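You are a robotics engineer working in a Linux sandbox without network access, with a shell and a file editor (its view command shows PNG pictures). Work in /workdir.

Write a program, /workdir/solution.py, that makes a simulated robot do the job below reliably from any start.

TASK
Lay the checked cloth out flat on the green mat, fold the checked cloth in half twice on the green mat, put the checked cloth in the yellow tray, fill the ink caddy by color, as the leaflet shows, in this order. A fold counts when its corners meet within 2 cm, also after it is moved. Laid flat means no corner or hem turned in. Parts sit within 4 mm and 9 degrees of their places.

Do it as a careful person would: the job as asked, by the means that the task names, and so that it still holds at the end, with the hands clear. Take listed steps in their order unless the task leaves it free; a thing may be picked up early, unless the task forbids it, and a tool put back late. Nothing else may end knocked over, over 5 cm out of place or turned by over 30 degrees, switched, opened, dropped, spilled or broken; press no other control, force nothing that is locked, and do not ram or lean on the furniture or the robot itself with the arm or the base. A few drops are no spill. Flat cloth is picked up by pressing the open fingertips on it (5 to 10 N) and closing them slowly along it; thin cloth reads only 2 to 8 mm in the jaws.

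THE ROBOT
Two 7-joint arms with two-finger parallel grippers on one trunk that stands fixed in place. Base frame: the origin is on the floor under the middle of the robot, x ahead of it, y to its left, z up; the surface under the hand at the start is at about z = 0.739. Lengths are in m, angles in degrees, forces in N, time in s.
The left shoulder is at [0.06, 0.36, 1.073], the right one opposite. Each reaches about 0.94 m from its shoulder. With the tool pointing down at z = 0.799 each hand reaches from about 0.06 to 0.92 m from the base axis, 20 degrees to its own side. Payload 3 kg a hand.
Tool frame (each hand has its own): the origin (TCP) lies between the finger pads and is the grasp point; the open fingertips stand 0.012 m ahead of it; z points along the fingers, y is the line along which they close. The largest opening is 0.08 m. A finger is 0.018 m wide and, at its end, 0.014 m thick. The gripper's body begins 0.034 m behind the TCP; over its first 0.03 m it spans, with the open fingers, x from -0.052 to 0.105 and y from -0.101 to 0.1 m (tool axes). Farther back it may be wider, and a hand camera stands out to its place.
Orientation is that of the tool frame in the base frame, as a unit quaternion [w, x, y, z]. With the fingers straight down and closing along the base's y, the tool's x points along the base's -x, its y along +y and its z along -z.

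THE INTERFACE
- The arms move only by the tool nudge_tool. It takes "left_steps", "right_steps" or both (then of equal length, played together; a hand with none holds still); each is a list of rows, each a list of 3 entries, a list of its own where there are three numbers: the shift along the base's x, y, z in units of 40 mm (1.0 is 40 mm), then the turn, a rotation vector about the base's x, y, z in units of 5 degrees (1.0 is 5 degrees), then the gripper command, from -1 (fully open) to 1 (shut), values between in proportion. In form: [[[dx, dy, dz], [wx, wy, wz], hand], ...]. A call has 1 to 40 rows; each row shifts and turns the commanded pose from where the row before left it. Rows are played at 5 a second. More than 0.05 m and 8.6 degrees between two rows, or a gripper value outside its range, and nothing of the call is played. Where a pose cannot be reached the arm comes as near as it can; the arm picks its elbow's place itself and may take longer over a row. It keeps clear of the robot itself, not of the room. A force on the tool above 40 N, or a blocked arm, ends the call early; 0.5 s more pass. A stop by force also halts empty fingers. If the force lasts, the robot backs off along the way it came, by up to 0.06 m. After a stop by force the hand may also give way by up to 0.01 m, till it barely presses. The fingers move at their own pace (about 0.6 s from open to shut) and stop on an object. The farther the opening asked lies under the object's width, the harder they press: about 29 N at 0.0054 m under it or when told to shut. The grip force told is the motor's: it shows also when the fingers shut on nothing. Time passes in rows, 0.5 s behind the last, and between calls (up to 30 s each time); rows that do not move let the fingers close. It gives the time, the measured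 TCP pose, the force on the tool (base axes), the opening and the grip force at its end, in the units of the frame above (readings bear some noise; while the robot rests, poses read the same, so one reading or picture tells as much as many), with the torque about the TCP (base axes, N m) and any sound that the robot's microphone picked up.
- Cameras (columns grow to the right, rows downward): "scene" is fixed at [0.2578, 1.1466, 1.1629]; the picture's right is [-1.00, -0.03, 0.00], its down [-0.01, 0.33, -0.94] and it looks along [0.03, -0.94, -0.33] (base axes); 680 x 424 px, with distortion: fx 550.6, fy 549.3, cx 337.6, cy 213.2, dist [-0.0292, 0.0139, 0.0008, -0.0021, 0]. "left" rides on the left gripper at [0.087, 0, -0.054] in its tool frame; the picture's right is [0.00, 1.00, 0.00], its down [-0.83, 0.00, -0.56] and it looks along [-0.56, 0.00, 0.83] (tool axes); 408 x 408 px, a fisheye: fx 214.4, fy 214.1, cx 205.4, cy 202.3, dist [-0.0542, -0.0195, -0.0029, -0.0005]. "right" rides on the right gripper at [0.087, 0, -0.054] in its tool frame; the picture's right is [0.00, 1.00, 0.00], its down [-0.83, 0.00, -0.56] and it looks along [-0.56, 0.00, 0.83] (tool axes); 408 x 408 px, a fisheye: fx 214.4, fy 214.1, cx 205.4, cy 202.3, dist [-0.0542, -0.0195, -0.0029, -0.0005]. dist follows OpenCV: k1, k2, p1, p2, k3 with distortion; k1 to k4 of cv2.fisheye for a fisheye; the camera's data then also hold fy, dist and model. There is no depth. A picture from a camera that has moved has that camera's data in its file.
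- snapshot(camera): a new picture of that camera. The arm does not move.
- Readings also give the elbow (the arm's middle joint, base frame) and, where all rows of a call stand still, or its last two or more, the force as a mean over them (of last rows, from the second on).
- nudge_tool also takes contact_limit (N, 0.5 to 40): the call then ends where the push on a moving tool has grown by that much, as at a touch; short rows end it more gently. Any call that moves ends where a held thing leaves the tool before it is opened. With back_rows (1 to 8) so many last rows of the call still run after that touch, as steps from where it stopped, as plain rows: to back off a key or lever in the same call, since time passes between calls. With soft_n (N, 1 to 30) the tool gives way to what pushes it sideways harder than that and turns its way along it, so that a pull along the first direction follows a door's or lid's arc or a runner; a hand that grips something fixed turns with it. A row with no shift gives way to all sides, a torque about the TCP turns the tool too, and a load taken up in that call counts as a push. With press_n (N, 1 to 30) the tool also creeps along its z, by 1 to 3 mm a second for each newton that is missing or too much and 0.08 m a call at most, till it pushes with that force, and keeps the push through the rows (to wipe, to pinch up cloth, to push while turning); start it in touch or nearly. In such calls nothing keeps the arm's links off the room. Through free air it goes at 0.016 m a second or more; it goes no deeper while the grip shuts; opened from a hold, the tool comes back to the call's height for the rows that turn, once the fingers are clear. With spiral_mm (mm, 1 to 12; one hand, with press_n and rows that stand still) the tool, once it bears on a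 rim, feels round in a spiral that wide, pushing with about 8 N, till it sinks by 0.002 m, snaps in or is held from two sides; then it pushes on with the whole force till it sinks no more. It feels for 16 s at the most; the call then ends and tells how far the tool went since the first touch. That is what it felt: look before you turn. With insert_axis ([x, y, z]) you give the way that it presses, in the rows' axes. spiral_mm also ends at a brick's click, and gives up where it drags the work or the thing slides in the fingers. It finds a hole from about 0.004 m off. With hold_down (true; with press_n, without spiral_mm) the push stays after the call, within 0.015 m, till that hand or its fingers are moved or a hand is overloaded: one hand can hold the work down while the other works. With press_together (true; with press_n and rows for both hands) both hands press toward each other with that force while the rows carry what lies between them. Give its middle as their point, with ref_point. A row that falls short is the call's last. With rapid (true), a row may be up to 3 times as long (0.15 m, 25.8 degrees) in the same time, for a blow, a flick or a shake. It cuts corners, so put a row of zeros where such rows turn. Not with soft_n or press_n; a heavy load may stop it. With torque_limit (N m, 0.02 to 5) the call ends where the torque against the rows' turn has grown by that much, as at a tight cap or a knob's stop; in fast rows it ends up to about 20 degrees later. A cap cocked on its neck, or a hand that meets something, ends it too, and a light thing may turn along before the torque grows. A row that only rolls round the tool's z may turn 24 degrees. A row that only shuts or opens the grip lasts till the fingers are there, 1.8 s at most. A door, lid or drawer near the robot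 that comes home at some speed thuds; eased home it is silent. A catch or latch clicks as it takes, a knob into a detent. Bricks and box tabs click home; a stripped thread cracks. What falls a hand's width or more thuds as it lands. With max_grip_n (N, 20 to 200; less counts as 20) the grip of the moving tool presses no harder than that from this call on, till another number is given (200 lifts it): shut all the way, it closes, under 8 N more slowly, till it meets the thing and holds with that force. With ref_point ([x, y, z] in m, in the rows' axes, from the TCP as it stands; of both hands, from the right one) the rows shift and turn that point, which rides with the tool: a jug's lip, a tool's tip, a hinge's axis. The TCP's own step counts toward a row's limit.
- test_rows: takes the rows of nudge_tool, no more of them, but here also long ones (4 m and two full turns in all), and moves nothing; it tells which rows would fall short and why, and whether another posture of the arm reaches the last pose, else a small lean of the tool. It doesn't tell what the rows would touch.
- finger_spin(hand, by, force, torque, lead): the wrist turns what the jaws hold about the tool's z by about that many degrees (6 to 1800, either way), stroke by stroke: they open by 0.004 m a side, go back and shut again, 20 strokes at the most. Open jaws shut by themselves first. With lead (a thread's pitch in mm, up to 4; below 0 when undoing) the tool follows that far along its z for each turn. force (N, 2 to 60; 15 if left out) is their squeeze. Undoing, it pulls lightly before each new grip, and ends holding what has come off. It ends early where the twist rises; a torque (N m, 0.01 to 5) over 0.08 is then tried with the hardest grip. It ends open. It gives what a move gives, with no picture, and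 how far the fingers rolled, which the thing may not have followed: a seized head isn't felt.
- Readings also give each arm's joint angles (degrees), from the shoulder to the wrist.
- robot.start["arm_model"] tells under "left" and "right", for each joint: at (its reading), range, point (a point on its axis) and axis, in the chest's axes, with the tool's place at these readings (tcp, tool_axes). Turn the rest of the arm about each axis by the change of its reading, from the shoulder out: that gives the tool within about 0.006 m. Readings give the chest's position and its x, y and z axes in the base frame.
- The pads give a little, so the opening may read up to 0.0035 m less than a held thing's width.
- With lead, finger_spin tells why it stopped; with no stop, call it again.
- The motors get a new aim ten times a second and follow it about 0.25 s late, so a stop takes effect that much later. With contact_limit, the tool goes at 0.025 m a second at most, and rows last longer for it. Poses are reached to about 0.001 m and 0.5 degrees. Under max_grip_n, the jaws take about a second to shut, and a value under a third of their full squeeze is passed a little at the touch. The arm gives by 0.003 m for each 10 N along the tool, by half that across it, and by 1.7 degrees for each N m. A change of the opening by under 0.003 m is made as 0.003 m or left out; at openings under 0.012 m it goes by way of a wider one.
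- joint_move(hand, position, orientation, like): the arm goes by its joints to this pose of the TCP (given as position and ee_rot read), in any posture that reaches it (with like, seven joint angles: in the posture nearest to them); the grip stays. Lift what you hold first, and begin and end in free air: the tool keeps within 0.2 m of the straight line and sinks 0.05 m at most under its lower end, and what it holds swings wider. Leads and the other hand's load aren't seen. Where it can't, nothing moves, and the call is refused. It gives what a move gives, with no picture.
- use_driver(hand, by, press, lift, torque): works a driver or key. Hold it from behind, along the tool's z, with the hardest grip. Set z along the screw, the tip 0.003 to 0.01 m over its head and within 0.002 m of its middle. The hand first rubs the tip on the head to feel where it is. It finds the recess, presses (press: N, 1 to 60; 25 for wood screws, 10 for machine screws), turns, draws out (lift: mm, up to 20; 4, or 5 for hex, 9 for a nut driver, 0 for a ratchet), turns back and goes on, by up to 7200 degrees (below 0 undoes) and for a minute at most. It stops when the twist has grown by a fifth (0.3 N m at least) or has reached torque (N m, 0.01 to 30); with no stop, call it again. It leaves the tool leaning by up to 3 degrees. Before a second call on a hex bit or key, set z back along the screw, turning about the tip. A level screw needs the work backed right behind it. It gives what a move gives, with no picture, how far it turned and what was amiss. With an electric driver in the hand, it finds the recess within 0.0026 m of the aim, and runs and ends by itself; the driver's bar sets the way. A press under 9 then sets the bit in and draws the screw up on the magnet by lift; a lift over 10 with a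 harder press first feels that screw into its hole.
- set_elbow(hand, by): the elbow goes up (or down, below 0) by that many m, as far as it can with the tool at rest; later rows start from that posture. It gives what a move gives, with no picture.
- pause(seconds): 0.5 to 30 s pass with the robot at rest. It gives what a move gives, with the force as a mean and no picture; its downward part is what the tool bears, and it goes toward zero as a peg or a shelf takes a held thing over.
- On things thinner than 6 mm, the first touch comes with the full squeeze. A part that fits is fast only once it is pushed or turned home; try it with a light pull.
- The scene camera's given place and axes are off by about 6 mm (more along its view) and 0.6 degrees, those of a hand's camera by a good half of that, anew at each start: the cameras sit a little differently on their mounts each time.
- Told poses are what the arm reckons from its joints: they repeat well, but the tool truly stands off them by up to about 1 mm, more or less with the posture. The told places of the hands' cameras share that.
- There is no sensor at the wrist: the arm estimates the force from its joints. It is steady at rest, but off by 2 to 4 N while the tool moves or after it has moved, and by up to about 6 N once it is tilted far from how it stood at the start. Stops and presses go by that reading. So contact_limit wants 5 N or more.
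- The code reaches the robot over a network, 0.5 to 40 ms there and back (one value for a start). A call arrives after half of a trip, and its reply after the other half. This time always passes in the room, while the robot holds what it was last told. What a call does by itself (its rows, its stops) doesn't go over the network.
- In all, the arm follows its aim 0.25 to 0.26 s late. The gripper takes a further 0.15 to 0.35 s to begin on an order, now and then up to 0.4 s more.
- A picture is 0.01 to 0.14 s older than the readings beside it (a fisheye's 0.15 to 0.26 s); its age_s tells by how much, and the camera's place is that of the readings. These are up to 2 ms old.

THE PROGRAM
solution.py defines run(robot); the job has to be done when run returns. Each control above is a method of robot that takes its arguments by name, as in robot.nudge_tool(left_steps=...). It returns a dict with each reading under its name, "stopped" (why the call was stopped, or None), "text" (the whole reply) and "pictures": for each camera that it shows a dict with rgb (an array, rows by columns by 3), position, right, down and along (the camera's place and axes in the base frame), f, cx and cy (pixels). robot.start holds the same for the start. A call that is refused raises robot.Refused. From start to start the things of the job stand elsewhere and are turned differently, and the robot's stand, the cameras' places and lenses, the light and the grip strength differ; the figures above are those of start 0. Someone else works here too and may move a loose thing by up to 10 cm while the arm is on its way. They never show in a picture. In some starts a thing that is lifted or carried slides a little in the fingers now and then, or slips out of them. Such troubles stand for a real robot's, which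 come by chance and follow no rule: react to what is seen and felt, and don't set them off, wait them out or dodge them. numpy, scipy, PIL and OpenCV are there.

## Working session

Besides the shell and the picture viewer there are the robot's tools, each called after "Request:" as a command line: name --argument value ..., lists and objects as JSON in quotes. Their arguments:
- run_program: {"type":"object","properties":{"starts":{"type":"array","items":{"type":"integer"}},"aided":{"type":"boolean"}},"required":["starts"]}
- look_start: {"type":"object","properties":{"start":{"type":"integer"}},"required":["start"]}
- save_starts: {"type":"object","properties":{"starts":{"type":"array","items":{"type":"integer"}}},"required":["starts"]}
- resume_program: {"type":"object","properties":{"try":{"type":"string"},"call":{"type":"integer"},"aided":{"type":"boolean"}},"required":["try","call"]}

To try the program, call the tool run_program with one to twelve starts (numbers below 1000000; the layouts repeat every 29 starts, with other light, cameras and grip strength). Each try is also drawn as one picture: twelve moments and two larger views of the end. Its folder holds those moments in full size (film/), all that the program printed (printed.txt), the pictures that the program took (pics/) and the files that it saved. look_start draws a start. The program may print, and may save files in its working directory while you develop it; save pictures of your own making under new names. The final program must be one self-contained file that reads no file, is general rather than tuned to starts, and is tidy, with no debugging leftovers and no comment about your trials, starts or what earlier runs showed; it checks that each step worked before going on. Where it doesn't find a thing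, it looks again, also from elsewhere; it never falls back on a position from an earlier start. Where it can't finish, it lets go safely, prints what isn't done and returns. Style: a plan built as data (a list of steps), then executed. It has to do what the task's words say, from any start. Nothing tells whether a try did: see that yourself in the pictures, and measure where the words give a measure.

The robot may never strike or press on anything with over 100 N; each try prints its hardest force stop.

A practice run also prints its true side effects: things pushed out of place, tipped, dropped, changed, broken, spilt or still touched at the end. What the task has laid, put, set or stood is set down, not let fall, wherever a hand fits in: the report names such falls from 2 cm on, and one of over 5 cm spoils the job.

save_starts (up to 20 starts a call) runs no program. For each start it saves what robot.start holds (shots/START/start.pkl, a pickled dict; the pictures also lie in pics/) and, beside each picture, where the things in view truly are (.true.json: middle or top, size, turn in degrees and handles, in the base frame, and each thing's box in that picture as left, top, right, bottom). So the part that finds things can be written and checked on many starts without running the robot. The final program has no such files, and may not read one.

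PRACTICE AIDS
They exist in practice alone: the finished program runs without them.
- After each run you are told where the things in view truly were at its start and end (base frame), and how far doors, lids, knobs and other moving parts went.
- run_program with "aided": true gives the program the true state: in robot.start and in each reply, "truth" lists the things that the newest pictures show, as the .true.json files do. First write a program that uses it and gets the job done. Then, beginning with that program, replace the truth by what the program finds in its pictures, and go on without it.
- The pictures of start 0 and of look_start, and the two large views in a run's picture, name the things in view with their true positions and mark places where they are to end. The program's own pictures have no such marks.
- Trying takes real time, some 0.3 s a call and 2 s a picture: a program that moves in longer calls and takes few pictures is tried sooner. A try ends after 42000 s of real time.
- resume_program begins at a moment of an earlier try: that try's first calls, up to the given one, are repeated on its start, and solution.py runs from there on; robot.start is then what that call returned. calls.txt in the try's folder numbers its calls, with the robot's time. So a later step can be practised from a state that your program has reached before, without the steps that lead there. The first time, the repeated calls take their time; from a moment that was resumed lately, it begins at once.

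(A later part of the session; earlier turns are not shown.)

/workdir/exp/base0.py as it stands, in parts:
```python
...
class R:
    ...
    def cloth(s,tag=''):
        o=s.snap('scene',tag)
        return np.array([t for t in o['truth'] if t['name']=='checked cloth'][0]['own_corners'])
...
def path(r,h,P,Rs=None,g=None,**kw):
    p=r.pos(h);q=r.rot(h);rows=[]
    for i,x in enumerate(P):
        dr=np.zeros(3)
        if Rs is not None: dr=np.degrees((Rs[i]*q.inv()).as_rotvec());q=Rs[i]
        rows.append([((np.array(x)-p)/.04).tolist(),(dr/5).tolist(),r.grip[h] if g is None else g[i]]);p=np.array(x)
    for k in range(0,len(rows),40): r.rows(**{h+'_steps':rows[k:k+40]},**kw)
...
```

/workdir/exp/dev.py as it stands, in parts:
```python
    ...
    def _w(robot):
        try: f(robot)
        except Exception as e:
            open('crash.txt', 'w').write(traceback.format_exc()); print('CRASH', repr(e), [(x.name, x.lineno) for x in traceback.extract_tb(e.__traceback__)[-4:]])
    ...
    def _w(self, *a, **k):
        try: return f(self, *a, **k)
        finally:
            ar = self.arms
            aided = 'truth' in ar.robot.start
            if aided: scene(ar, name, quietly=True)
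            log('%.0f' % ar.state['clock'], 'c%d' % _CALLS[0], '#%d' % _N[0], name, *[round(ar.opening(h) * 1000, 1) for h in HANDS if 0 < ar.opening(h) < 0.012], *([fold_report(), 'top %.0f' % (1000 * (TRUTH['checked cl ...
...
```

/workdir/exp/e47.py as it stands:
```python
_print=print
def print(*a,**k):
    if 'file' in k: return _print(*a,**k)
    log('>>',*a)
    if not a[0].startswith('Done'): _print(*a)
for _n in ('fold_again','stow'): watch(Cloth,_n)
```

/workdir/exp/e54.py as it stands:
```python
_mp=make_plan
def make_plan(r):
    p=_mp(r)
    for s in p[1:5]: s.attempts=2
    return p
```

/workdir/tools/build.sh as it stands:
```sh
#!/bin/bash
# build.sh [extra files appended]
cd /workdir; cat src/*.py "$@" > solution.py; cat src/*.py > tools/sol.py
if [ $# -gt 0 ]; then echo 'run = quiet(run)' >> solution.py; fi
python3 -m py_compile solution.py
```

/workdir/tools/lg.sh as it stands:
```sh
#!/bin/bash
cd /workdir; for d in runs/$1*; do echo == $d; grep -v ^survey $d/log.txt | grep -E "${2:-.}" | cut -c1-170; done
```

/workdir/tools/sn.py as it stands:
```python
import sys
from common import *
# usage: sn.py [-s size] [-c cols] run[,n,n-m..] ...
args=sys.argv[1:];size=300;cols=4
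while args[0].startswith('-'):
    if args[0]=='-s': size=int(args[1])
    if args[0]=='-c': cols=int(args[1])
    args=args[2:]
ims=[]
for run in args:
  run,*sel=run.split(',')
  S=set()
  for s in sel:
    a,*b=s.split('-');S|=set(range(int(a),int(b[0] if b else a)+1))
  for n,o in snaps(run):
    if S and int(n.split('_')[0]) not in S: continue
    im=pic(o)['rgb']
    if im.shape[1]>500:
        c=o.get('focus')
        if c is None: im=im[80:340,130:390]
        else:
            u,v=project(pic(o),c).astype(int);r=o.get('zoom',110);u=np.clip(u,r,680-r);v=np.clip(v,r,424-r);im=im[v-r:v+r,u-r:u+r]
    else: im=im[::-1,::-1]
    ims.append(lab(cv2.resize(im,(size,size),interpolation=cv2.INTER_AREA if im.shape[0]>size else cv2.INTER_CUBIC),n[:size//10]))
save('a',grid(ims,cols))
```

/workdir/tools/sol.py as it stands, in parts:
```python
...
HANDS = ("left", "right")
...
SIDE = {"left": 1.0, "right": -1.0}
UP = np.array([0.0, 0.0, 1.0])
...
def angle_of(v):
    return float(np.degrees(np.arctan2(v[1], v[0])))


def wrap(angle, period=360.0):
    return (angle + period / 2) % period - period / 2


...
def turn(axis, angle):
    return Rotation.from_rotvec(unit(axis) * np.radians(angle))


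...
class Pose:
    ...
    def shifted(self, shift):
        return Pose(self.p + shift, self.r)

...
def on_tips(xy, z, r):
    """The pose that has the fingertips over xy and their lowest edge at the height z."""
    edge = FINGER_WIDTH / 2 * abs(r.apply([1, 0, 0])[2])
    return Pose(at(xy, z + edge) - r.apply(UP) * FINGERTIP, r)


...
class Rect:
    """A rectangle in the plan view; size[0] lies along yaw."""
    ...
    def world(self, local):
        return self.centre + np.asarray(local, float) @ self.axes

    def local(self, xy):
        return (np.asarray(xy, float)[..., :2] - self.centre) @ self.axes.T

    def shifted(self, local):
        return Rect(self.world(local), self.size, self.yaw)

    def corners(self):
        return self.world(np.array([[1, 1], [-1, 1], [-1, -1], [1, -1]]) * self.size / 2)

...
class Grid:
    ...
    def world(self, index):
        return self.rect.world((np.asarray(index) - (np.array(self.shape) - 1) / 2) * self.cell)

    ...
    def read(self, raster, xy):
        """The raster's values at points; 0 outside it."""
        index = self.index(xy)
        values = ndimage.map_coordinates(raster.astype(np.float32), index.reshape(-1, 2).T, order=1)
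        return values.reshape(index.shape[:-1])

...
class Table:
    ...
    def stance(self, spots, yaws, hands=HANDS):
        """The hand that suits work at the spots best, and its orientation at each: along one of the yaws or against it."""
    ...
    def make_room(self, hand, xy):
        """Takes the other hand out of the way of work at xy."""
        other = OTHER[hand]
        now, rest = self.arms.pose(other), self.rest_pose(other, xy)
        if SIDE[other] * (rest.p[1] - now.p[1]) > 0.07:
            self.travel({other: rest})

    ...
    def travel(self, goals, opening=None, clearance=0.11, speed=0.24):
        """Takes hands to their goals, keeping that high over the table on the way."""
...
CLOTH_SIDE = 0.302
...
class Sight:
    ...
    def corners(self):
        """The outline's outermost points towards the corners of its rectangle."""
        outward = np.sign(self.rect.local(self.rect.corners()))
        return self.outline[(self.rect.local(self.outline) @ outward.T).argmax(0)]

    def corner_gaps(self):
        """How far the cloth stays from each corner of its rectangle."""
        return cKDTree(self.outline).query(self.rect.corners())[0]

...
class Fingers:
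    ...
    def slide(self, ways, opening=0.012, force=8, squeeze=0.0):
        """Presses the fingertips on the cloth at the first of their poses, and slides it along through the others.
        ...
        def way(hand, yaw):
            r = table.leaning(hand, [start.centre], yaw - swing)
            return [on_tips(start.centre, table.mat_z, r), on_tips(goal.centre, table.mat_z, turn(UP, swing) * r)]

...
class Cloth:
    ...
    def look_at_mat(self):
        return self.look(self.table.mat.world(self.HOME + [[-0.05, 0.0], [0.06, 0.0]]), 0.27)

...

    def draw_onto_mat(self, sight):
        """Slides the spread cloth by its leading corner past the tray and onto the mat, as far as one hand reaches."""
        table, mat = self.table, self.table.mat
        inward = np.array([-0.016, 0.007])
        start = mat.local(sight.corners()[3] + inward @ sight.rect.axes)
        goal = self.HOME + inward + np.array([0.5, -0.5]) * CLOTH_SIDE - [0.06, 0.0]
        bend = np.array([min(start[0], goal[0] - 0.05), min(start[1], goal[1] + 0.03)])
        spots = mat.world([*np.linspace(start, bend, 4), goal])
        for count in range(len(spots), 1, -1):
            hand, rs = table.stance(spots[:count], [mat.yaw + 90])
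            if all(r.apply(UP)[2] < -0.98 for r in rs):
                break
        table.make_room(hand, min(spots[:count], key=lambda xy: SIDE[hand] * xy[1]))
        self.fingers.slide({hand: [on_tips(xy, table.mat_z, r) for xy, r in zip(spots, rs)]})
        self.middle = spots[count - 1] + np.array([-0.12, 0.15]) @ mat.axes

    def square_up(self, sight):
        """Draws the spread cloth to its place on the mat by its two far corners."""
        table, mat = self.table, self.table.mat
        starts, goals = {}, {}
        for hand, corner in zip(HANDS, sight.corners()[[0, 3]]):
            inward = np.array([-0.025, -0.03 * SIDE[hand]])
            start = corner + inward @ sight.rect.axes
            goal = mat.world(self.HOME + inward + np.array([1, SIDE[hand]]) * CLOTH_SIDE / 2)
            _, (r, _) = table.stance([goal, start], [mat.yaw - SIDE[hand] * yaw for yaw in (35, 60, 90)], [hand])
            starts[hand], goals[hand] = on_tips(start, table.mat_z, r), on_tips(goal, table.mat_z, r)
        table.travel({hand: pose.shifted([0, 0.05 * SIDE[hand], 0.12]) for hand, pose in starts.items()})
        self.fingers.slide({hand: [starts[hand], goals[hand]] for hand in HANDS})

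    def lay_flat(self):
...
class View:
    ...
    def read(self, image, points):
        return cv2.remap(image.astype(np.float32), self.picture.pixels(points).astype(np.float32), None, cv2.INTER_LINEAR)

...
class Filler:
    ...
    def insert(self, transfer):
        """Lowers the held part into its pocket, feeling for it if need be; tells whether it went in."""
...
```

Request:
run_program --starts '[22,51,80,53,25,26,3,123]' --aided true

```text
start 22: the program ran to its end; ended at 142 s after 92 calls; force stops 0; side effects: none; picture: runs/116_start22/film.png
truly, at the start (base frame, m): checked cloth middle [0.555, 0.382, 0.74], its own corners [[0.46, 0.546, 0.683], [0.44, 0.245, 0.683], [0.686, 0.223, 0.746], [0.701, 0.505, 0.785]], 84% lying open; green mat top [0.638, -0.007, 0.747], turned -94.0 degrees; yellow tray top [0.858, 0.319, 0.749], turned -96.0 degrees; pink ink cube middle [0.549, -0.447, 0.755], turned -91.0 degrees; pink dauber middle [0.523, -0.394, 0.771], turned -88.0 degrees; pink ink refill middle [0.522, -0.336, 0.775], turned 89.0 degrees; yellow ink cube middle [0.47, -0.362, 0.755], turned -87.0 degrees; yellow dauber middle [0.472, -0.306, 0.771], turned 57.0 degrees; yellow ink refill middle [0.589, -0.343, 0.775], turned 35.0 degrees; blue ink cube middle [0.468, -0.233, 0.755], turned 143.0 degrees; blue dauber middle [0.531, -0.281, 0.771], turned 110.0 degrees; blue ink refill middle [0.58, -0.226, 0.775], turned -64.0 degrees; oak ink caddy middle [0.711, -0.338, 0.756], turned -94.0 degrees; yellow tray middle [0.858, 0.319, 0.759], turned -96.0 degrees
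truly, at the end (base frame, m): checked cloth middle [0.647, 0.025, 0.748], its own corners [[0.506, 0.196, 0.748], [0.486, -0.103, 0.748], [0.783, -0.132, 0.748], [0.8, 0.162, 0.748]], 99% lying open; green mat top [0.638, -0.007, 0.747], turned -94.0 degrees; yellow tray top [0.858, 0.319, 0.749], turned -96.0 degrees; pink ink cube middle [0.549, -0.447, 0.755], turned -91.0 degrees; pink dauber middle [0.523, -0.394, 0.771], turned -88.0 degrees; pink ink refill middle [0.522, -0.336, 0.775], turned 89.0 degrees; yellow ink cube middle [0.47, -0.362, 0.755], turned -87.0 degrees; yellow dauber middle [0.472, -0.306, 0.771], turned 57.0 degrees; yellow ink refill middle [0.589, -0.343, 0.775], turned 35.0 degrees; blue ink cube middle [0.468, -0.233, 0.755], turned 143.0 degrees; blue dauber middle [0.531, -0.281, 0.771], turned 110.0 degrees; blue ink refill middle [0.58, -0.226, 0.775], turned -64.0 degrees; ink caddy leaflet middle [0.977, -0.165, 0.877], turned -103.0 degrees; yellow tray middle [0.858, 0.319, 0.759], turned -96.0 degrees; oak ink caddy middle [0.711, -0.338, 0.756], turned -94.0 degrees

start 51: the program ran to its end; ended at 139 s after 92 calls; force stops 0; side effects: none; picture: runs/116_start51/film.png
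truly, at the start (base frame, m): checked cloth middle [0.555, 0.382, 0.74], its own corners [[0.46, 0.546, 0.683], [0.44, 0.245, 0.683], [0.686, 0.223, 0.746], [0.701, 0.505, 0.785]], 84% lying open; green mat top [0.638, -0.007, 0.747], turned -94.0 degrees; yellow tray top [0.858, 0.319, 0.749], turned -96.0 degrees; pink ink cube middle [0.549, -0.447, 0.755], turned -91.0 degrees; pink dauber middle [0.523, -0.394, 0.771], turned -88.0 degrees; pink ink refill middle [0.522, -0.336, 0.775], turned 89.0 degrees; yellow ink cube middle [0.47, -0.362, 0.755], turned -87.0 degrees; yellow dauber middle [0.472, -0.306, 0.771], turned 57.0 degrees; yellow ink refill middle [0.589, -0.343, 0.775], turned 35.0 degrees; blue ink cube middle [0.468, -0.233, 0.755], turned 143.0 degrees; blue dauber middle [0.531, -0.281, 0.771], turned 110.0 degrees; blue ink refill middle [0.58, -0.226, 0.775], turned -64.0 degrees; oak ink caddy middle [0.711, -0.338, 0.756], turned -94.0 degrees
truly, at the end (base frame, m): checked cloth middle [0.647, 0.023, 0.748], its own corners [[0.503, 0.189, 0.748], [0.487, -0.11, 0.749], [0.786, -0.131, 0.748], [0.8, 0.164, 0.748]], 100% lying open; green mat top [0.638, -0.007, 0.747], turned -94.0 degrees; yellow tray top [0.858, 0.319, 0.749], turned -96.0 degrees; pink ink cube middle [0.549, -0.447, 0.755], turned -91.0 degrees; pink dauber middle [0.523, -0.394, 0.771], turned -88.0 degrees; pink ink refill middle [0.522, -0.336, 0.775], turned 89.0 degrees; yellow ink cube middle [0.47, -0.362, 0.755], turned -87.0 degrees; yellow dauber middle [0.472, -0.306, 0.771], turned 57.0 degrees; yellow ink refill middle [0.589, -0.343, 0.775], turned 35.0 degrees; blue ink cube middle [0.468, -0.233, 0.755], turned 143.0 degrees; blue dauber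 middle [0.531, -0.281, 0.771], turned 110.0 degrees; blue ink refill middle [0.58, -0.226, 0.775], turned -64.0 degrees; ink caddy leaflet middle [0.977, -0.165, 0.877], turned -103.0 degrees; yellow tray middle [0.858, 0.319, 0.759], turned -96.0 degrees; oak ink caddy middle [0.711, -0.338, 0.756], turned -94.0 degrees

start 80: the program ran to its end; ended at 123 s after 79 calls; force stops 0; side effects: none; picture: runs/116_start80/film.png
truly, at the start (base frame, m): checked cloth middle [0.555, 0.382, 0.74], its own corners [[0.46, 0.546, 0.683], [0.44, 0.245, 0.683], [0.686, 0.223, 0.746], [0.701, 0.505, 0.785]], 84% lying open; green mat top [0.638, -0.007, 0.747], turned -94.0 degrees; yellow tray top [0.858, 0.319, 0.749], turned -96.0 degrees; pink ink cube middle [0.549, -0.447, 0.755], turned -91.0 degrees; pink dauber middle [0.523, -0.394, 0.771], turned -88.0 degrees; pink ink refill middle [0.522, -0.336, 0.775], turned 89.0 degrees; yellow ink cube middle [0.47, -0.362, 0.755], turned -87.0 degrees; yellow dauber middle [0.472, -0.306, 0.771], turned 57.0 degrees; yellow ink refill middle [0.589, -0.343, 0.775], turned 35.0 degrees; blue ink cube middle [0.468, -0.233, 0.755], turned 143.0 degrees; blue dauber middle [0.531, -0.281, 0.771], turned 110.0 degrees; blue ink refill middle [0.58, -0.226, 0.775], turned -64.0 degrees; oak ink caddy middle [0.711, -0.338, 0.756], turned -94.0 degrees; yellow tray middle [0.858, 0.319, 0.759], turned -96.0 degrees
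truly, at the end (base frame, m): checked cloth middle [0.648, 0.019, 0.748], its own corners [[0.5, 0.183, 0.748], [0.488, -0.118, 0.75], [0.789, -0.131, 0.748], [0.799, 0.164, 0.748]], 100% lying open; green mat top [0.638, -0.007, 0.747], turned -94.0 degrees; yellow tray top [0.858, 0.319, 0.749], turned -96.0 degrees; pink ink cube middle [0.549, -0.447, 0.755], turned -91.0 degrees; pink dauber middle [0.523, -0.394, 0.771], turned -88.0 degrees; pink ink refill middle [0.522, -0.336, 0.775], turned 89.0 degrees; yellow ink cube middle [0.47, -0.362, 0.755], turned -87.0 degrees; yellow dauber middle [0.472, -0.306, 0.771], turned 57.0 degrees; yellow ink refill middle [0.589, -0.343, 0.775], turned 35.0 degrees; blue ink cube middle [0.468, -0.233, 0.755], turned 143.0 degrees; blue dauber middle [0.531, -0.281, 0.771], turned 110.0 degrees; blue ink refill middle [0.58, -0.226, 0.775], turned -64.0 degrees; ink caddy leaflet middle [0.977, -0.165, 0.877], turned -103.0 degrees; yellow tray middle [0.858, 0.319, 0.759], turned -96.0 degrees; oak ink caddy middle [0.711, -0.338, 0.756], turned -94.0 degrees

start 53: the program ran to its end; ended at 113 s after 76 calls; force stops 0; side effects: none; picture: runs/116_start53/film.png
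truly, at the start (base frame, m): checked cloth middle [0.474, 0.545, 0.732], its own corners [[0.362, 0.703, 0.679], [0.363, 0.402, 0.676], [0.615, 0.395, 0.736], [0.613, 0.676, 0.775]], 86% lying open; green mat top [0.578, 0.162, 0.737], turned -90.0 degrees; yellow tray top [0.745, 0.516, 0.739], turned -67.0 degrees; pink ink cube middle [0.438, -0.167, 0.745], turned 47.0 degrees; pink dauber middle [0.504, -0.212, 0.761], turned -37.0 degrees; pink ink refill middle [0.557, -0.242, 0.765], turned -138.0 degrees; yellow ink cube middle [0.428, -0.227, 0.745], turned -90.0 degrees; yellow dauber middle [0.471, -0.086, 0.761], turned -54.0 degrees; yellow ink refill middle [0.442, -0.27, 0.765], turned -177.0 degrees; blue ink cube middle [0.412, -0.095, 0.745], turned 92.0 degrees; blue dauber middle [0.528, -0.151, 0.761], turned 28.0 degrees; blue ink refill middle [0.49, -0.262, 0.765], turned 158.0 degrees; oak ink caddy middle [0.673, -0.164, 0.746], turned -90.0 degrees; yellow tray middle [0.745, 0.516, 0.749], turned -67.0 degrees; ink caddy leaflet middle [0.892, -0.029, 0.868], turned -94.0 degrees
truly, at the end (base frame, m): checked cloth middle [0.59, 0.185, 0.738], its own corners [[0.436, 0.341, 0.738], [0.439, 0.041, 0.739], [0.737, 0.045, 0.738], [0.733, 0.335, 0.738]], 100% lying open; green mat top [0.578, 0.162, 0.737], turned -90.0 degrees; yellow tray top [0.745, 0.516, 0.739], turned -67.0 degrees; pink ink cube middle [0.438, -0.167, 0.745], turned 47.0 degrees; pink dauber middle [0.504, -0.212, 0.761], turned -37.0 degrees; pink ink refill middle [0.557, -0.242, 0.765], turned -138.0 degrees; yellow ink cube middle [0.428, -0.227, 0.745], turned -90.0 degrees; yellow dauber middle [0.471, -0.086, 0.761], turned -54.0 degrees; yellow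 ink refill middle [0.442, -0.27, 0.765], turned -177.0 degrees; blue ink cube middle [0.412, -0.095, 0.745], turned 92.0 degrees; blue dauber middle [0.528, -0.151, 0.761], turned 28.0 degrees; blue ink refill middle [0.49, -0.262, 0.765], turned 158.0 degrees; ink caddy leaflet middle [0.892, -0.029, 0.868], turned -94.0 degrees; yellow tray middle [0.745, 0.516, 0.749], turned -67.0 degrees; oak ink caddy middle [0.673, -0.164, 0.746], turned -90.0 degrees
Not done: lay the cloth out flat on the mat

start 25: the program ran to its end; ended at 112 s after 77 calls; force stops 0; side effects: none; picture: runs/116_start25/film.png
truly, at the start (base frame, m): checked cloth middle [0.455, 0.471, 0.741], its own corners [[0.359, 0.631, 0.682], [0.341, 0.33, 0.685], [0.593, 0.323, 0.746], [0.602, 0.613, 0.754]], 81% lying open; green mat top [0.544, 0.116, 0.745], turned -93.0 degrees; yellow tray top [0.68, 0.477, 0.747], turned -96.0 degrees; pink ink cube middle [0.466, -0.245, 0.754], turned 39.0 degrees; pink dauber middle [0.475, -0.304, 0.769], turned 162.0 degrees; pink ink refill middle [0.508, -0.152, 0.773], turned -44.0 degrees; yellow ink cube middle [0.407, -0.191, 0.754], turned -12.0 degrees; yellow dauber middle [0.457, -0.104, 0.769], turned -129.0 degrees; yellow ink refill middle [0.461, -0.165, 0.773], turned -160.0 degrees; blue ink cube middle [0.38, -0.128, 0.754], turned 27.0 degrees; blue dauber middle [0.381, -0.25, 0.769], turned 158.0 degrees; blue ink refill middle [0.578, -0.114, 0.767], turned -75.0 degrees; oak ink caddy middle [0.621, -0.214, 0.754], turned -93.0 degrees; ink caddy leaflet middle [0.833, -0.09, 0.876], turned -97.0 degrees; yellow tray middle [0.68, 0.477, 0.757], turned -96.0 degrees
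truly, at the end (base frame, m): checked cloth middle [0.555, 0.141, 0.746], its own corners [[0.407, 0.304, 0.747], [0.394, 0.003, 0.748], [0.697, -0.005, 0.746], [0.705, 0.284, 0.746]], 100% lying open; green mat top [0.544, 0.116, 0.745], turned -93.0 degrees; yellow tray top [0.68, 0.477, 0.747], turned -96.0 degrees; pink ink cube middle [0.466, -0.245, 0.754], turned 39.0 degrees; pink dauber middle [0.475, -0.304, 0.769], turned 162.0 degrees; pink ink refill middle [0.508, -0.152, 0.773], turned -44.0 degrees; yellow ink cube middle [0.407, -0.191, 0.754], turned -12.0 degrees; yellow dauber middle [0.457, -0.104, 0.769], turned -129.0 degrees; yellow ink refill middle [0.461, -0.165, 0.773], turned -160.0 degrees; blue ink cube middle [0.38, -0.128, 0.754], turned 27.0 degrees; blue dauber middle [0.381, -0.25, 0.769], turned 158.0 degrees; blue ink refill middle [0.578, -0.114, 0.767], turned -75.0 degrees; ink caddy leaflet middle [0.833, -0.09, 0.876], turned -97.0 degrees; oak ink caddy middle [0.621, -0.214, 0.754], turned -93.0 degrees; yellow tray middle [0.68, 0.477, 0.757], turned -96.0 degrees

start 26: the program ran to its end; ended at 114 s after 77 calls; force stops 0; side effects: none; picture: runs/116_start26/film.png
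truly, at the start (base frame, m): checked cloth middle [0.394, 0.458, 0.737], its own corners [[0.274, 0.605, 0.68], [0.306, 0.305, 0.676], [0.548, 0.322, 0.747], [0.519, 0.623, 0.745]], 85% lying open; green mat top [0.545, 0.117, 0.746], turned -84.0 degrees; yellow tray top [0.726, 0.465, 0.748], turned -116.0 degrees; pink ink cube middle [0.457, -0.342, 0.754], turned -34.0 degrees; pink dauber middle [0.512, -0.288, 0.77], turned -55.0 degrees; pink ink refill middle [0.548, -0.208, 0.774], turned -167.0 degrees; yellow ink cube middle [0.426, -0.269, 0.754], turned -28.0 degrees; yellow dauber middle [0.499, -0.143, 0.77], turned -63.0 degrees; yellow ink refill middle [0.551, -0.151, 0.774], turned 86.0 degrees; blue ink cube middle [0.422, -0.158, 0.754], turned 155.0 degrees; blue dauber middle [0.508, -0.227, 0.77], turned -87.0 degrees; blue ink refill middle [0.566, -0.264, 0.774], turned 89.0 degrees; oak ink caddy middle [0.677, -0.196, 0.755], turned -84.0 degrees; yellow tray middle [0.726, 0.465, 0.758], turned -116.0 degrees; ink caddy leaflet middle [0.917, 0.018, 0.876], turned -92.0 degrees; folded blue baby t-shirt middle [0.477, 0.707, 0.772]
truly, at the end (base frame, m): checked cloth middle [0.55, 0.145, 0.746], its own corners [[0.377, 0.282, 0.747], [0.416, -0.017, 0.748], [0.714, 0.023, 0.747], [0.673, 0.312, 0.747]], 99% lying open; green mat top [0.545, 0.117, 0.746], turned -84.0 degrees; yellow tray top [0.726, 0.465, 0.748], turned -116.0 degrees; pink ink cube middle [0.457, -0.342, 0.754], turned -34.0 degrees; pink dauber middle [0.512, -0.288, 0.77], turned -55.0 degrees; pink ink refill middle [0.548, -0.208, 0.774], turned -167.0 degrees; yellow ink cube middle [0.426, -0.269, 0.754], turned -28.0 degrees; yellow dauber middle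 [0.499, -0.143, 0.77], turned -63.0 degrees; yellow ink refill middle [0.551, -0.151, 0.774], turned 86.0 degrees; blue ink cube middle [0.422, -0.158, 0.754], turned 155.0 degrees; blue dauber middle [0.508, -0.227, 0.77], turned -87.0 degrees; blue ink refill middle [0.566, -0.264, 0.774], turned 89.0 degrees; ink caddy leaflet middle [0.917, 0.018, 0.876], turned -92.0 degrees; yellow tray middle [0.726, 0.465, 0.758], turned -116.0 degrees; oak ink caddy middle [0.677, -0.196, 0.755], turned -84.0 degrees

start 3: the program ran to its end; ended at 116 s after 76 calls; force stops 0; side effects: none; picture: runs/116_start3/film.png
truly, at the start (base frame, m): checked cloth middle [0.618, 0.273, 0.731], its own corners [[0.529, 0.449, 0.682], [0.5, 0.151, 0.663], [0.731, 0.099, 0.741], [0.784, 0.397, 0.738]], 86% lying open; green mat top [0.689, -0.094, 0.739], turned -97.0 degrees; yellow tray top [0.88, 0.222, 0.741], turned -109.0 degrees; pink ink cube middle [0.485, -0.4, 0.747], turned -158.0 degrees; pink dauber middle [0.611, -0.484, 0.763], turned 113.0 degrees; pink ink refill middle [0.617, -0.405, 0.767], turned 163.0 degrees; yellow ink cube middle [0.472, -0.463, 0.747], turned 125.0 degrees; yellow dauber middle [0.621, -0.361, 0.763], turned 176.0 degrees; yellow ink refill middle [0.545, -0.464, 0.767], turned 87.0 degrees; blue ink cube middle [0.533, -0.348, 0.747], turned -96.0 degrees; blue dauber middle [0.569, -0.409, 0.763], turned -173.0 degrees; blue ink refill middle [0.641, -0.309, 0.767], turned 3.0 degrees; yellow tray middle [0.88, 0.222, 0.751], turned -109.0 degrees; oak ink caddy middle [0.749, -0.428, 0.748], turned -97.0 degrees
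truly, at the end (base frame, m): checked cloth middle [0.698, -0.067, 0.74], its own corners [[0.561, 0.107, 0.74], [0.527, -0.194, 0.741], [0.827, -0.231, 0.74], [0.86, 0.066, 0.74]], 100% lying open; green mat top [0.689, -0.094, 0.739], turned -97.0 degrees; yellow tray top [0.88, 0.222, 0.741], turned -109.0 degrees; pink ink cube middle [0.485, -0.4, 0.747], turned -158.0 degrees; pink dauber middle [0.611, -0.484, 0.763], turned 113.0 degrees; pink ink refill middle [0.617, -0.405, 0.767], turned 163.0 degrees; yellow ink cube middle [0.472, -0.463, 0.747], turned 125.0 degrees; yellow dauber middle [0.621, -0.361, 0.763], turned 176.0 degrees; yellow ink refill middle [0.545, -0.464, 0.767], turned 87.0 degrees; blue ink cube middle [0.533, -0.348, 0.747], turned -96.0 degrees; blue dauber middle [0.569, -0.409, 0.763], turned -173.0 degrees; blue ink refill middle [0.641, -0.309, 0.767], turned 3.0 degrees; ink caddy leaflet middle [0.981, -0.297, 0.87], turned -95.0 degrees; yellow tray middle [0.88, 0.222, 0.751], turned -109.0 degrees; oak ink caddy middle [0.749, -0.428, 0.748], turned -97.0 degrees

start 123: the program ran to its end; ended at 122 s after 78 calls; force stops 0; side effects: none; picture: runs/116_start123/film.png
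truly, at the start (base frame, m): checked cloth middle [0.627, 0.322, 0.735], its own corners [[0.534, 0.498, 0.689], [0.515, 0.198, 0.665], [0.743, 0.151, 0.744], [0.79, 0.45, 0.742]], 86% lying open; green mat top [0.715, -0.021, 0.743], turned -94.0 degrees; yellow tray top [0.883, 0.296, 0.745], turned -95.0 degrees; pink ink cube middle [0.62, -0.446, 0.752], turned -3.0 degrees; pink dauber middle [0.556, -0.293, 0.767], turned -155.0 degrees; pink ink refill middle [0.558, -0.361, 0.771], turned -154.0 degrees; yellow ink cube middle [0.538, -0.417, 0.752], turned -50.0 degrees; yellow dauber middle [0.646, -0.24, 0.767], turned 27.0 degrees; yellow ink refill middle [0.625, -0.372, 0.771], turned -96.0 degrees; blue ink cube middle [0.67, -0.396, 0.752], turned -172.0 degrees; blue dauber middle [0.661, -0.32, 0.767], turned 61.0 degrees; blue ink refill middle [0.673, -0.448, 0.771], turned -91.0 degrees; yellow tray middle [0.883, 0.296, 0.755], turned -95.0 degrees
truly, at the end (base frame, m): checked cloth middle [0.72, 0.013, 0.744], its own corners [[0.579, 0.184, 0.744], [0.552, -0.118, 0.746], [0.851, -0.149, 0.744], [0.88, 0.149, 0.744]], 100% lying open; green mat top [0.715, -0.021, 0.743], turned -94.0 degrees; yellow tray top [0.883, 0.296, 0.745], turned -95.0 degrees; pink ink cube middle [0.62, -0.446, 0.752], turned -3.0 degrees; pink dauber middle [0.556, -0.293, 0.767], turned -155.0 degrees; pink ink refill middle [0.558, -0.361, 0.771], turned -154.0 degrees; yellow ink cube middle [0.538, -0.417, 0.752], turned -50.0 degrees; yellow dauber middle [0.646, -0.24, 0.767], turned 27.0 degrees; yellow ink refill middle [0.625, -0.372, 0.771], turned -96.0 degrees; blue ink cube middle [0.67, -0.396, 0.752], turned -172.0 degrees; blue dauber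 middle [0.661, -0.32, 0.767], turned 61.0 degrees; blue ink refill middle [0.673, -0.448, 0.771], turned -91.0 degrees; ink caddy leaflet middle [1.033, -0.088, 0.874], turned -102.0 degrees; yellow tray middle [0.883, 0.296, 0.755], turned -95.0 degrees; oak ink caddy middle [0.787, -0.352, 0.752], turned -94.0 degrees
```

```bash
cd /workdir && tools/lg.sh 116 'slide|Done: lay|Trouble' | sed -E 's/^[0-9]+ c[0-9]+ #[0-9]+ slide [0-9. ]*sides //' | paste -sd' ' | sed 's/==/\n/g'; for d in runs/116*; do grep sight $d/log.txt | tail -1; done; cd tools; python3 sn.py -s 400 -c 4 $(for d in ../runs/116*; do echo ${d#../runs/},14; done)
```

```text
 runs/116_start123 [265, 301, 246, 303] top 4 0.86 [299, 302, 300, 302] top 3 1.0 [303, 303, 300, 299] top 4 1.0 >> Done: lay the cloth out flat on the mat 
 runs/116_start22 [224, 298, 249, 301] top 24 0.7 [242, 292, 244, 300] top 7 0.79 [259, 293, 298, 300] top 8 0.96 [295, 299, 298, 294] top 7 0.99 >> Done: lay the cloth out flat on the mat 
 runs/116_start25 [228, 297, 271, 300] top 6 0.77 [256, 299, 302, 301] top 4 0.97 [298, 301, 303, 289] top 9 1.0 >> Done: lay the cloth out flat on the mat 
 runs/116_start26 [225, 294, 254, 302] top 7 0.74 [254, 298, 302, 302] top 5 0.96 [297, 301, 300, 291] top 8 0.99 >> Done: lay the cloth out flat on the mat 
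 runs/116_start3 [255, 300, 249, 302] top 5 0.85 [298, 302, 300, 302] top 3 1.0 [301, 302, 302, 298] top 5 1.0 >> Done: lay the cloth out flat on the mat 
 runs/116_start51 [225, 285, 253, 301] top 7 0.75 [237, 296, 250, 298] top 5 0.79 [264, 296, 300, 301] top 4 0.98 [298, 299, 299, 295] top 5 1.0 >> Done: lay the cloth out flat on the mat 
 runs/116_start53 [226, 295, 266, 301] top 6 0.77 [256, 297, 300, 301] top 5 0.96 [297, 300, 298, 290] top 5 1.0 
 runs/116_start80 [226, 299, 262, 302] top 7 0.78 [272, 299, 300, 302] top 5 1.0 [299, 301, 301, 295] top 8 1.0 >> Done: lay the cloth out flat on the mat
   sight [20, 21] at [4,32] size [299,298] yaw -2.0 area 0.99 gaps [5,4,4,1]
   sight [23, 24] at [6,32] size [298,295] yaw -1.8 area 0.98 gaps [6,8,4,2]
   sight [21, 22] at [9,23] size [293,299] yaw -0.3 area 0.97 gaps [3,3,0,11]
   sight [21, 22] at [7,26] size [294,298] yaw -0.8 area 0.97 gaps [2,5,1,7]
   sight [20, 21] at [5,28] size [300,300] yaw -0.9 area 1.00 gaps [5,5,0,2]
   sight [23, 24] at [7,28] size [297,297] yaw -1.1 area 0.99 gaps [5,5,4,4]
   sight [21, 22] at [10,22] size [289,294] yaw -0.9 area 0.95 gaps [1,5,2,9]
   sight [21, 22] at [7,26] size [297,299] yaw 0.6 area 0.99 gaps [3,5,1,5]
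```

View /workdir/v/a.png

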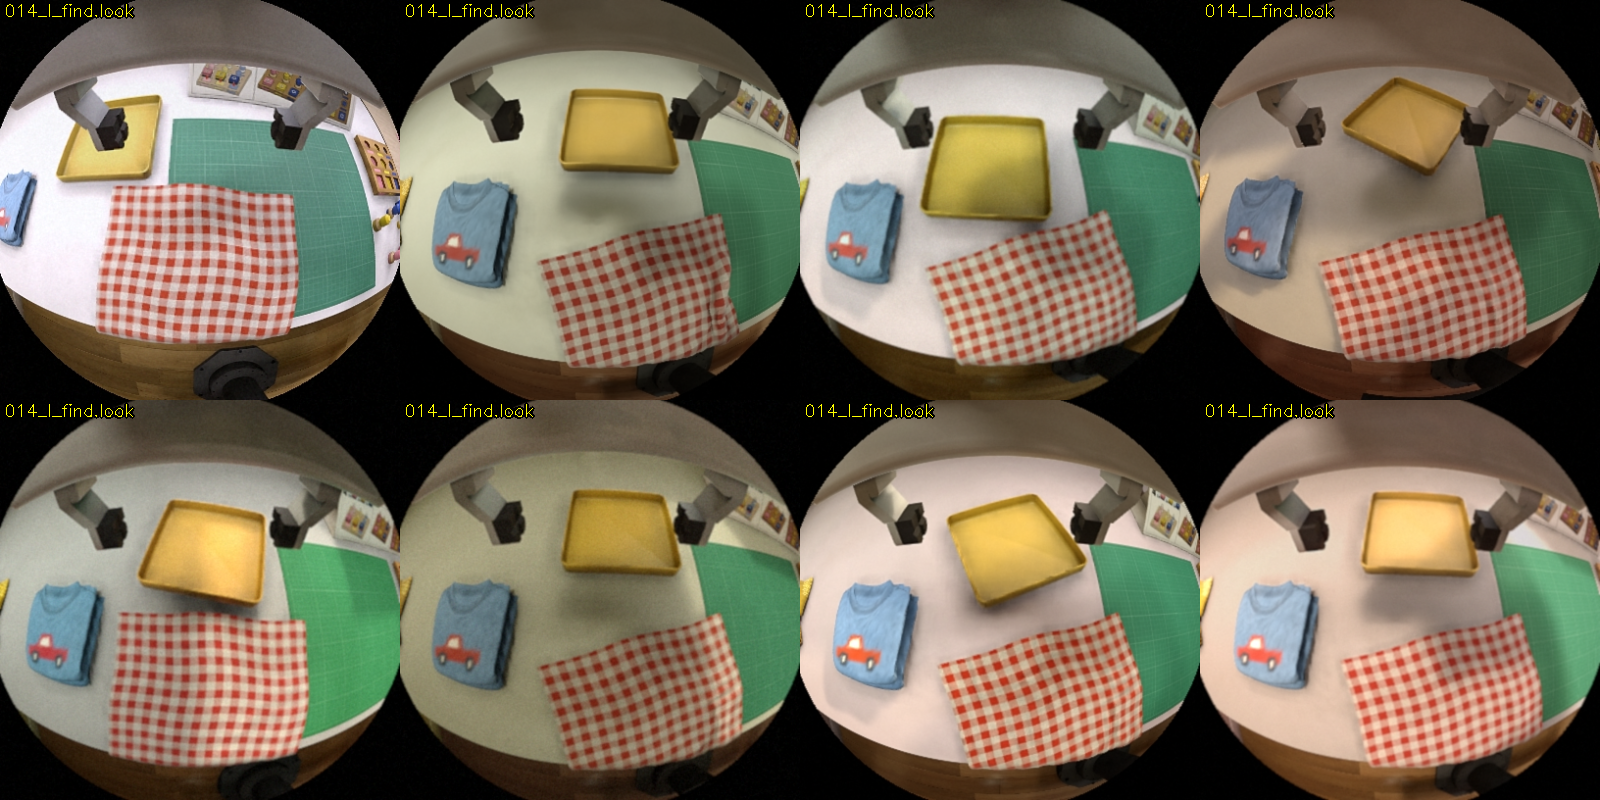

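```bash
cd /workdir && for s in 25 53 80; do python3 - <<EOF
import re,numpy as np
L=open('runs/116_start$s/moves.txt').read().split('\n')
i=[k for k,l in enumerate(L) if 'square_up._w.slide' in l][0]
def P(l): return [np.array(eval(x)) for x in re.findall(r'array\((\[[^\]]*\])\)',l)]
for k in (i-3,i,i+1):
    p=P(L[k]);print($s,k-i,'asked %.4f got %.4f'%(np.linalg.norm(p[0]-p[2]),np.linalg.norm(p[1]-p[3])),p[1],p[3],re.findall(r', (\[[-0-9., ]{10,22}\]),',L[k]))
EOF
grep -B3 -A1 -E "slide [0-9.]+ [0-9.]+ sides" runs/116_start$s/log.txt | cut -c1-100; done; cd tools; python3 sn.py -s 400 -c 4 116_start25,18-21 116_start53,18-21
```

```text
25 -3 asked 0.2427 got 0.2435 [0.5372 0.254  0.7658] [0.5938 0.0172 0.7673] ['[2.5, 0.3, 1.1]', '[-0.5, -1.6, 1.3]']
25 0 asked 0.2420 got 0.2408 [0.68   0.2583 0.7592] [0.6633 0.0181 0.7594] ['[-1.3, 1.4, 10.3]', '[-4.4, -0.7, 8.2]']
25 1 asked 0.2408 got 0.2430 [0.6796 0.259  0.7829] [0.6626 0.0166 0.7814] ['[-0.9, 0.3, -0.9]', '[-0.4, -0.4, 0.3]']
53 -3 asked 0.2401 got 0.2398 [0.5681 0.3021 0.7585] [0.6359 0.0721 0.758 ] ['[-0.4, 0.1, 0.4]', '[0.3, -0.3, 1.8]']
53 0 asked 0.2424 got 0.2400 [0.7049 0.3113 0.751 ] [0.7042 0.0713 0.7508] ['[-1.8, -1.7, 8.0]', '[-2.0, 3.2, 8.4]']
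53 1 asked 0.2400 got 0.2426 [0.705  0.3123 0.7751] [0.7039 0.0697 0.7737] ['[1.0, 0.6, 0.9]', '[2.4, 1.0, -0.2]']
80 -3 asked 0.2428 got 0.2428 [0.6517 0.1331 0.7675] [ 0.6938 -0.106   0.7678] ['[-2.0, -0.5, 3.3]', '[0.5, 0.7, 2.3]']
80 0 asked 0.2420 got 0.2411 [0.7754 0.1334 0.7611] [ 0.7574 -0.107   0.7608] ['[-3.1, -0.5, 9.8]', '[-0.2, 1.7, 9.4]']
80 1 asked 0.2411 got 0.2432 [0.775  0.1346 0.7847] [ 0.7572 -0.1079  0.7857] ['[-0.8, -1.3, 2.9]', '[-1.0, -0.8, 3.5]']
```

View /workdir/v/a.png

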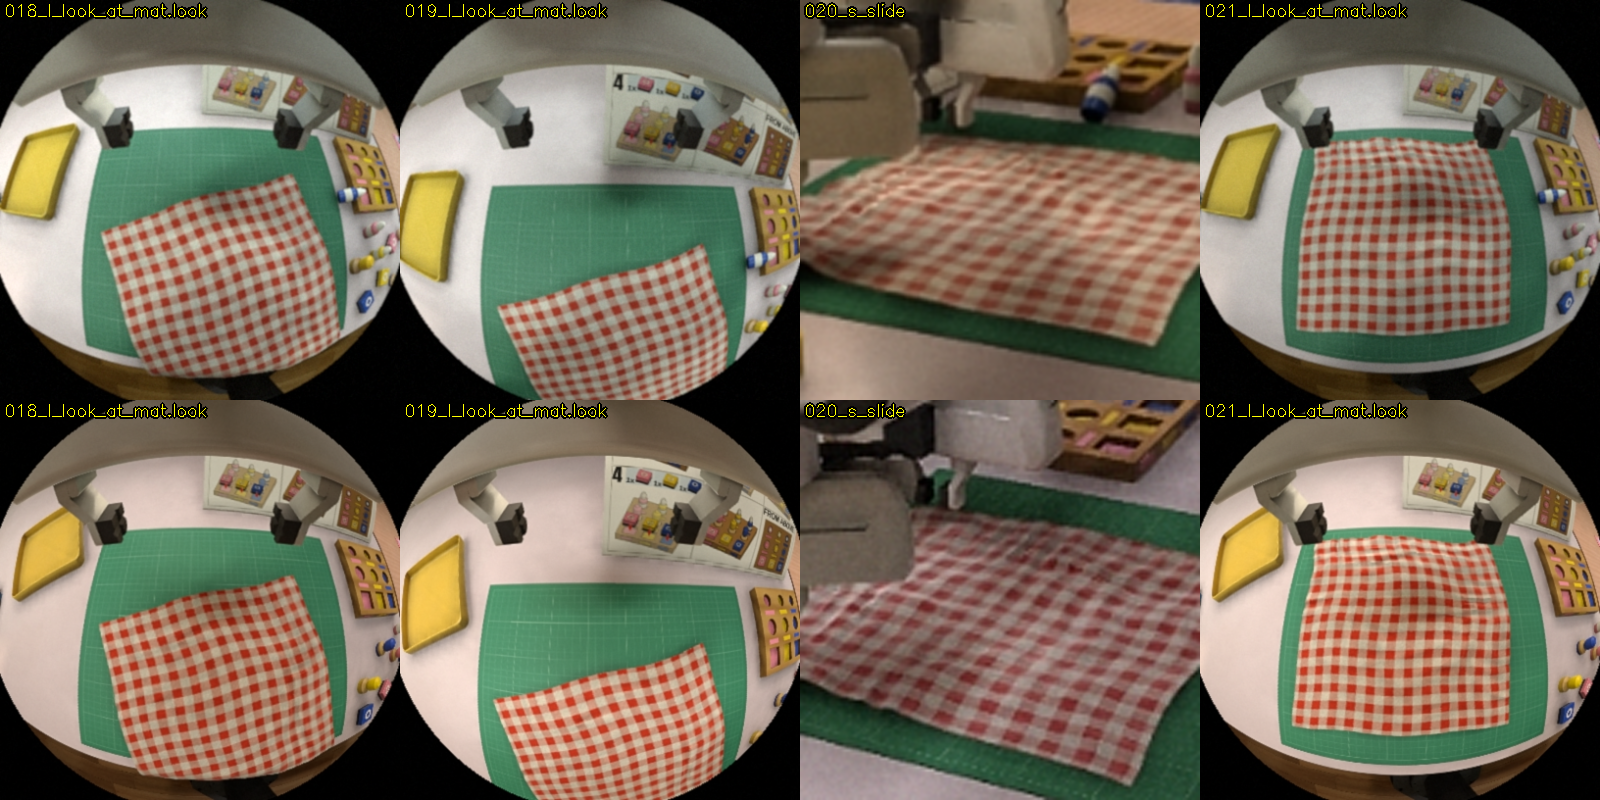

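```bash
cd /workdir && python3 - <<'EOF'
import sys; sys.path.insert(0,'tools'); from ed import *
fn('60','draw_onto_mat','''    def draw_onto_mat(self, sight):
        """Slides the spread cloth by its leading corner past the tray and onto the mat, as far as one hand reaches."""
        table, mat, hem = self.table, self.table.mat, sight.far_hem()
        inward = np.array([-0.016, 0.007])
        start = mat.local(sight.corners()[3] + inward @ hem.axes)
        goal = self.HOME + inward + np.array([0.5, -0.5]) * CLOTH_SIDE - [0.06, 0.0]
        bend = np.array([min(start[0], goal[0] - 0.05), min(start[1], goal[1] + 0.03)])
        spots = mat.world([*np.linspace(start, bend, 4), goal])
        skews = max(wrap(hem.yaw - mat.yaw), 0) * np.array([1.0, 0.7, 0.4, 0.1, 0.1])
        for count in range(len(spots), 1, -1):
            hand, rs = table.stance(spots[:count], [mat.yaw + 90])
            if all(r.apply(UP)[2] < -0.98 for r in rs):
                break
        table.make_room(hand, min(spots[:count], key=lambda xy: SIDE[hand] * xy[1]))
        self.fingers.slide({hand: [on_tips(xy, table.mat_z, turn(UP, skew) * r) for xy, skew, r in zip(spots, skews, rs)]})
        self.middle = spots[count - 1] + np.array([-0.12, 0.15]) @ mat.axes
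''')
fn('60','square_up','''    def square_up(self, sight):
        """Draws the spread cloth taut and to its place on the mat by its two far corners."""
        table, mat, hem = self.table, self.table.mat, sight.far_hem()
        ways = {}
        for hand, corner in zip(HANDS, sight.corners()[[0, 3]]):
            inward = np.array([-0.025, -0.03 * SIDE[hand]])
            start = corner + inward @ hem.axes
            goal = mat.world(self.HOME + inward + np.array([1, SIDE[hand]]) * (CLOTH_SIDE / 2 + 0.002))
            _, (r, _) = table.stance([goal, start], [mat.yaw - SIDE[hand] * yaw for yaw in (35, 60, 90)], [hand])
            ways[hand] = [on_tips(start, table.mat_z, turn(UP, hem.yaw - mat.yaw) * r), on_tips(goal, table.mat_z, r)]
        table.travel({hand: way[0].shifted([0, 0.05 * SIDE[hand], 0.12]) for hand, way in ways.items()})
        self.fingers.slide(ways)
''')
sub('50','''    def corner_gaps(self):''','''    def far_hem(self):
        """A frame between the two far corners, its first axis pointing away from the cloth."""
        left, right = self.corners()[[0, 3]]
        return Rect((left + right) / 2, self.rect.size, angle_of(left - right) - 90)

    def corner_gaps(self):''')
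sub('60','''            _, (r, _) = table.stance([goal, start]''','''            _, (r, _) = table.stance([goal, start]''')
sub('60','''self.HOME + [[-0.05, 0.0], [0.06, 0.0]]), 0.27)''','''self.HOME + [[-0.04, 0.0], [0.06, 0.0]]), 0.27)''')
EOF
tools/build.sh exp/dev.py exp/devc.py exp/devp.py exp/e47.py exp/e54.py
```

```text
(no output)
```

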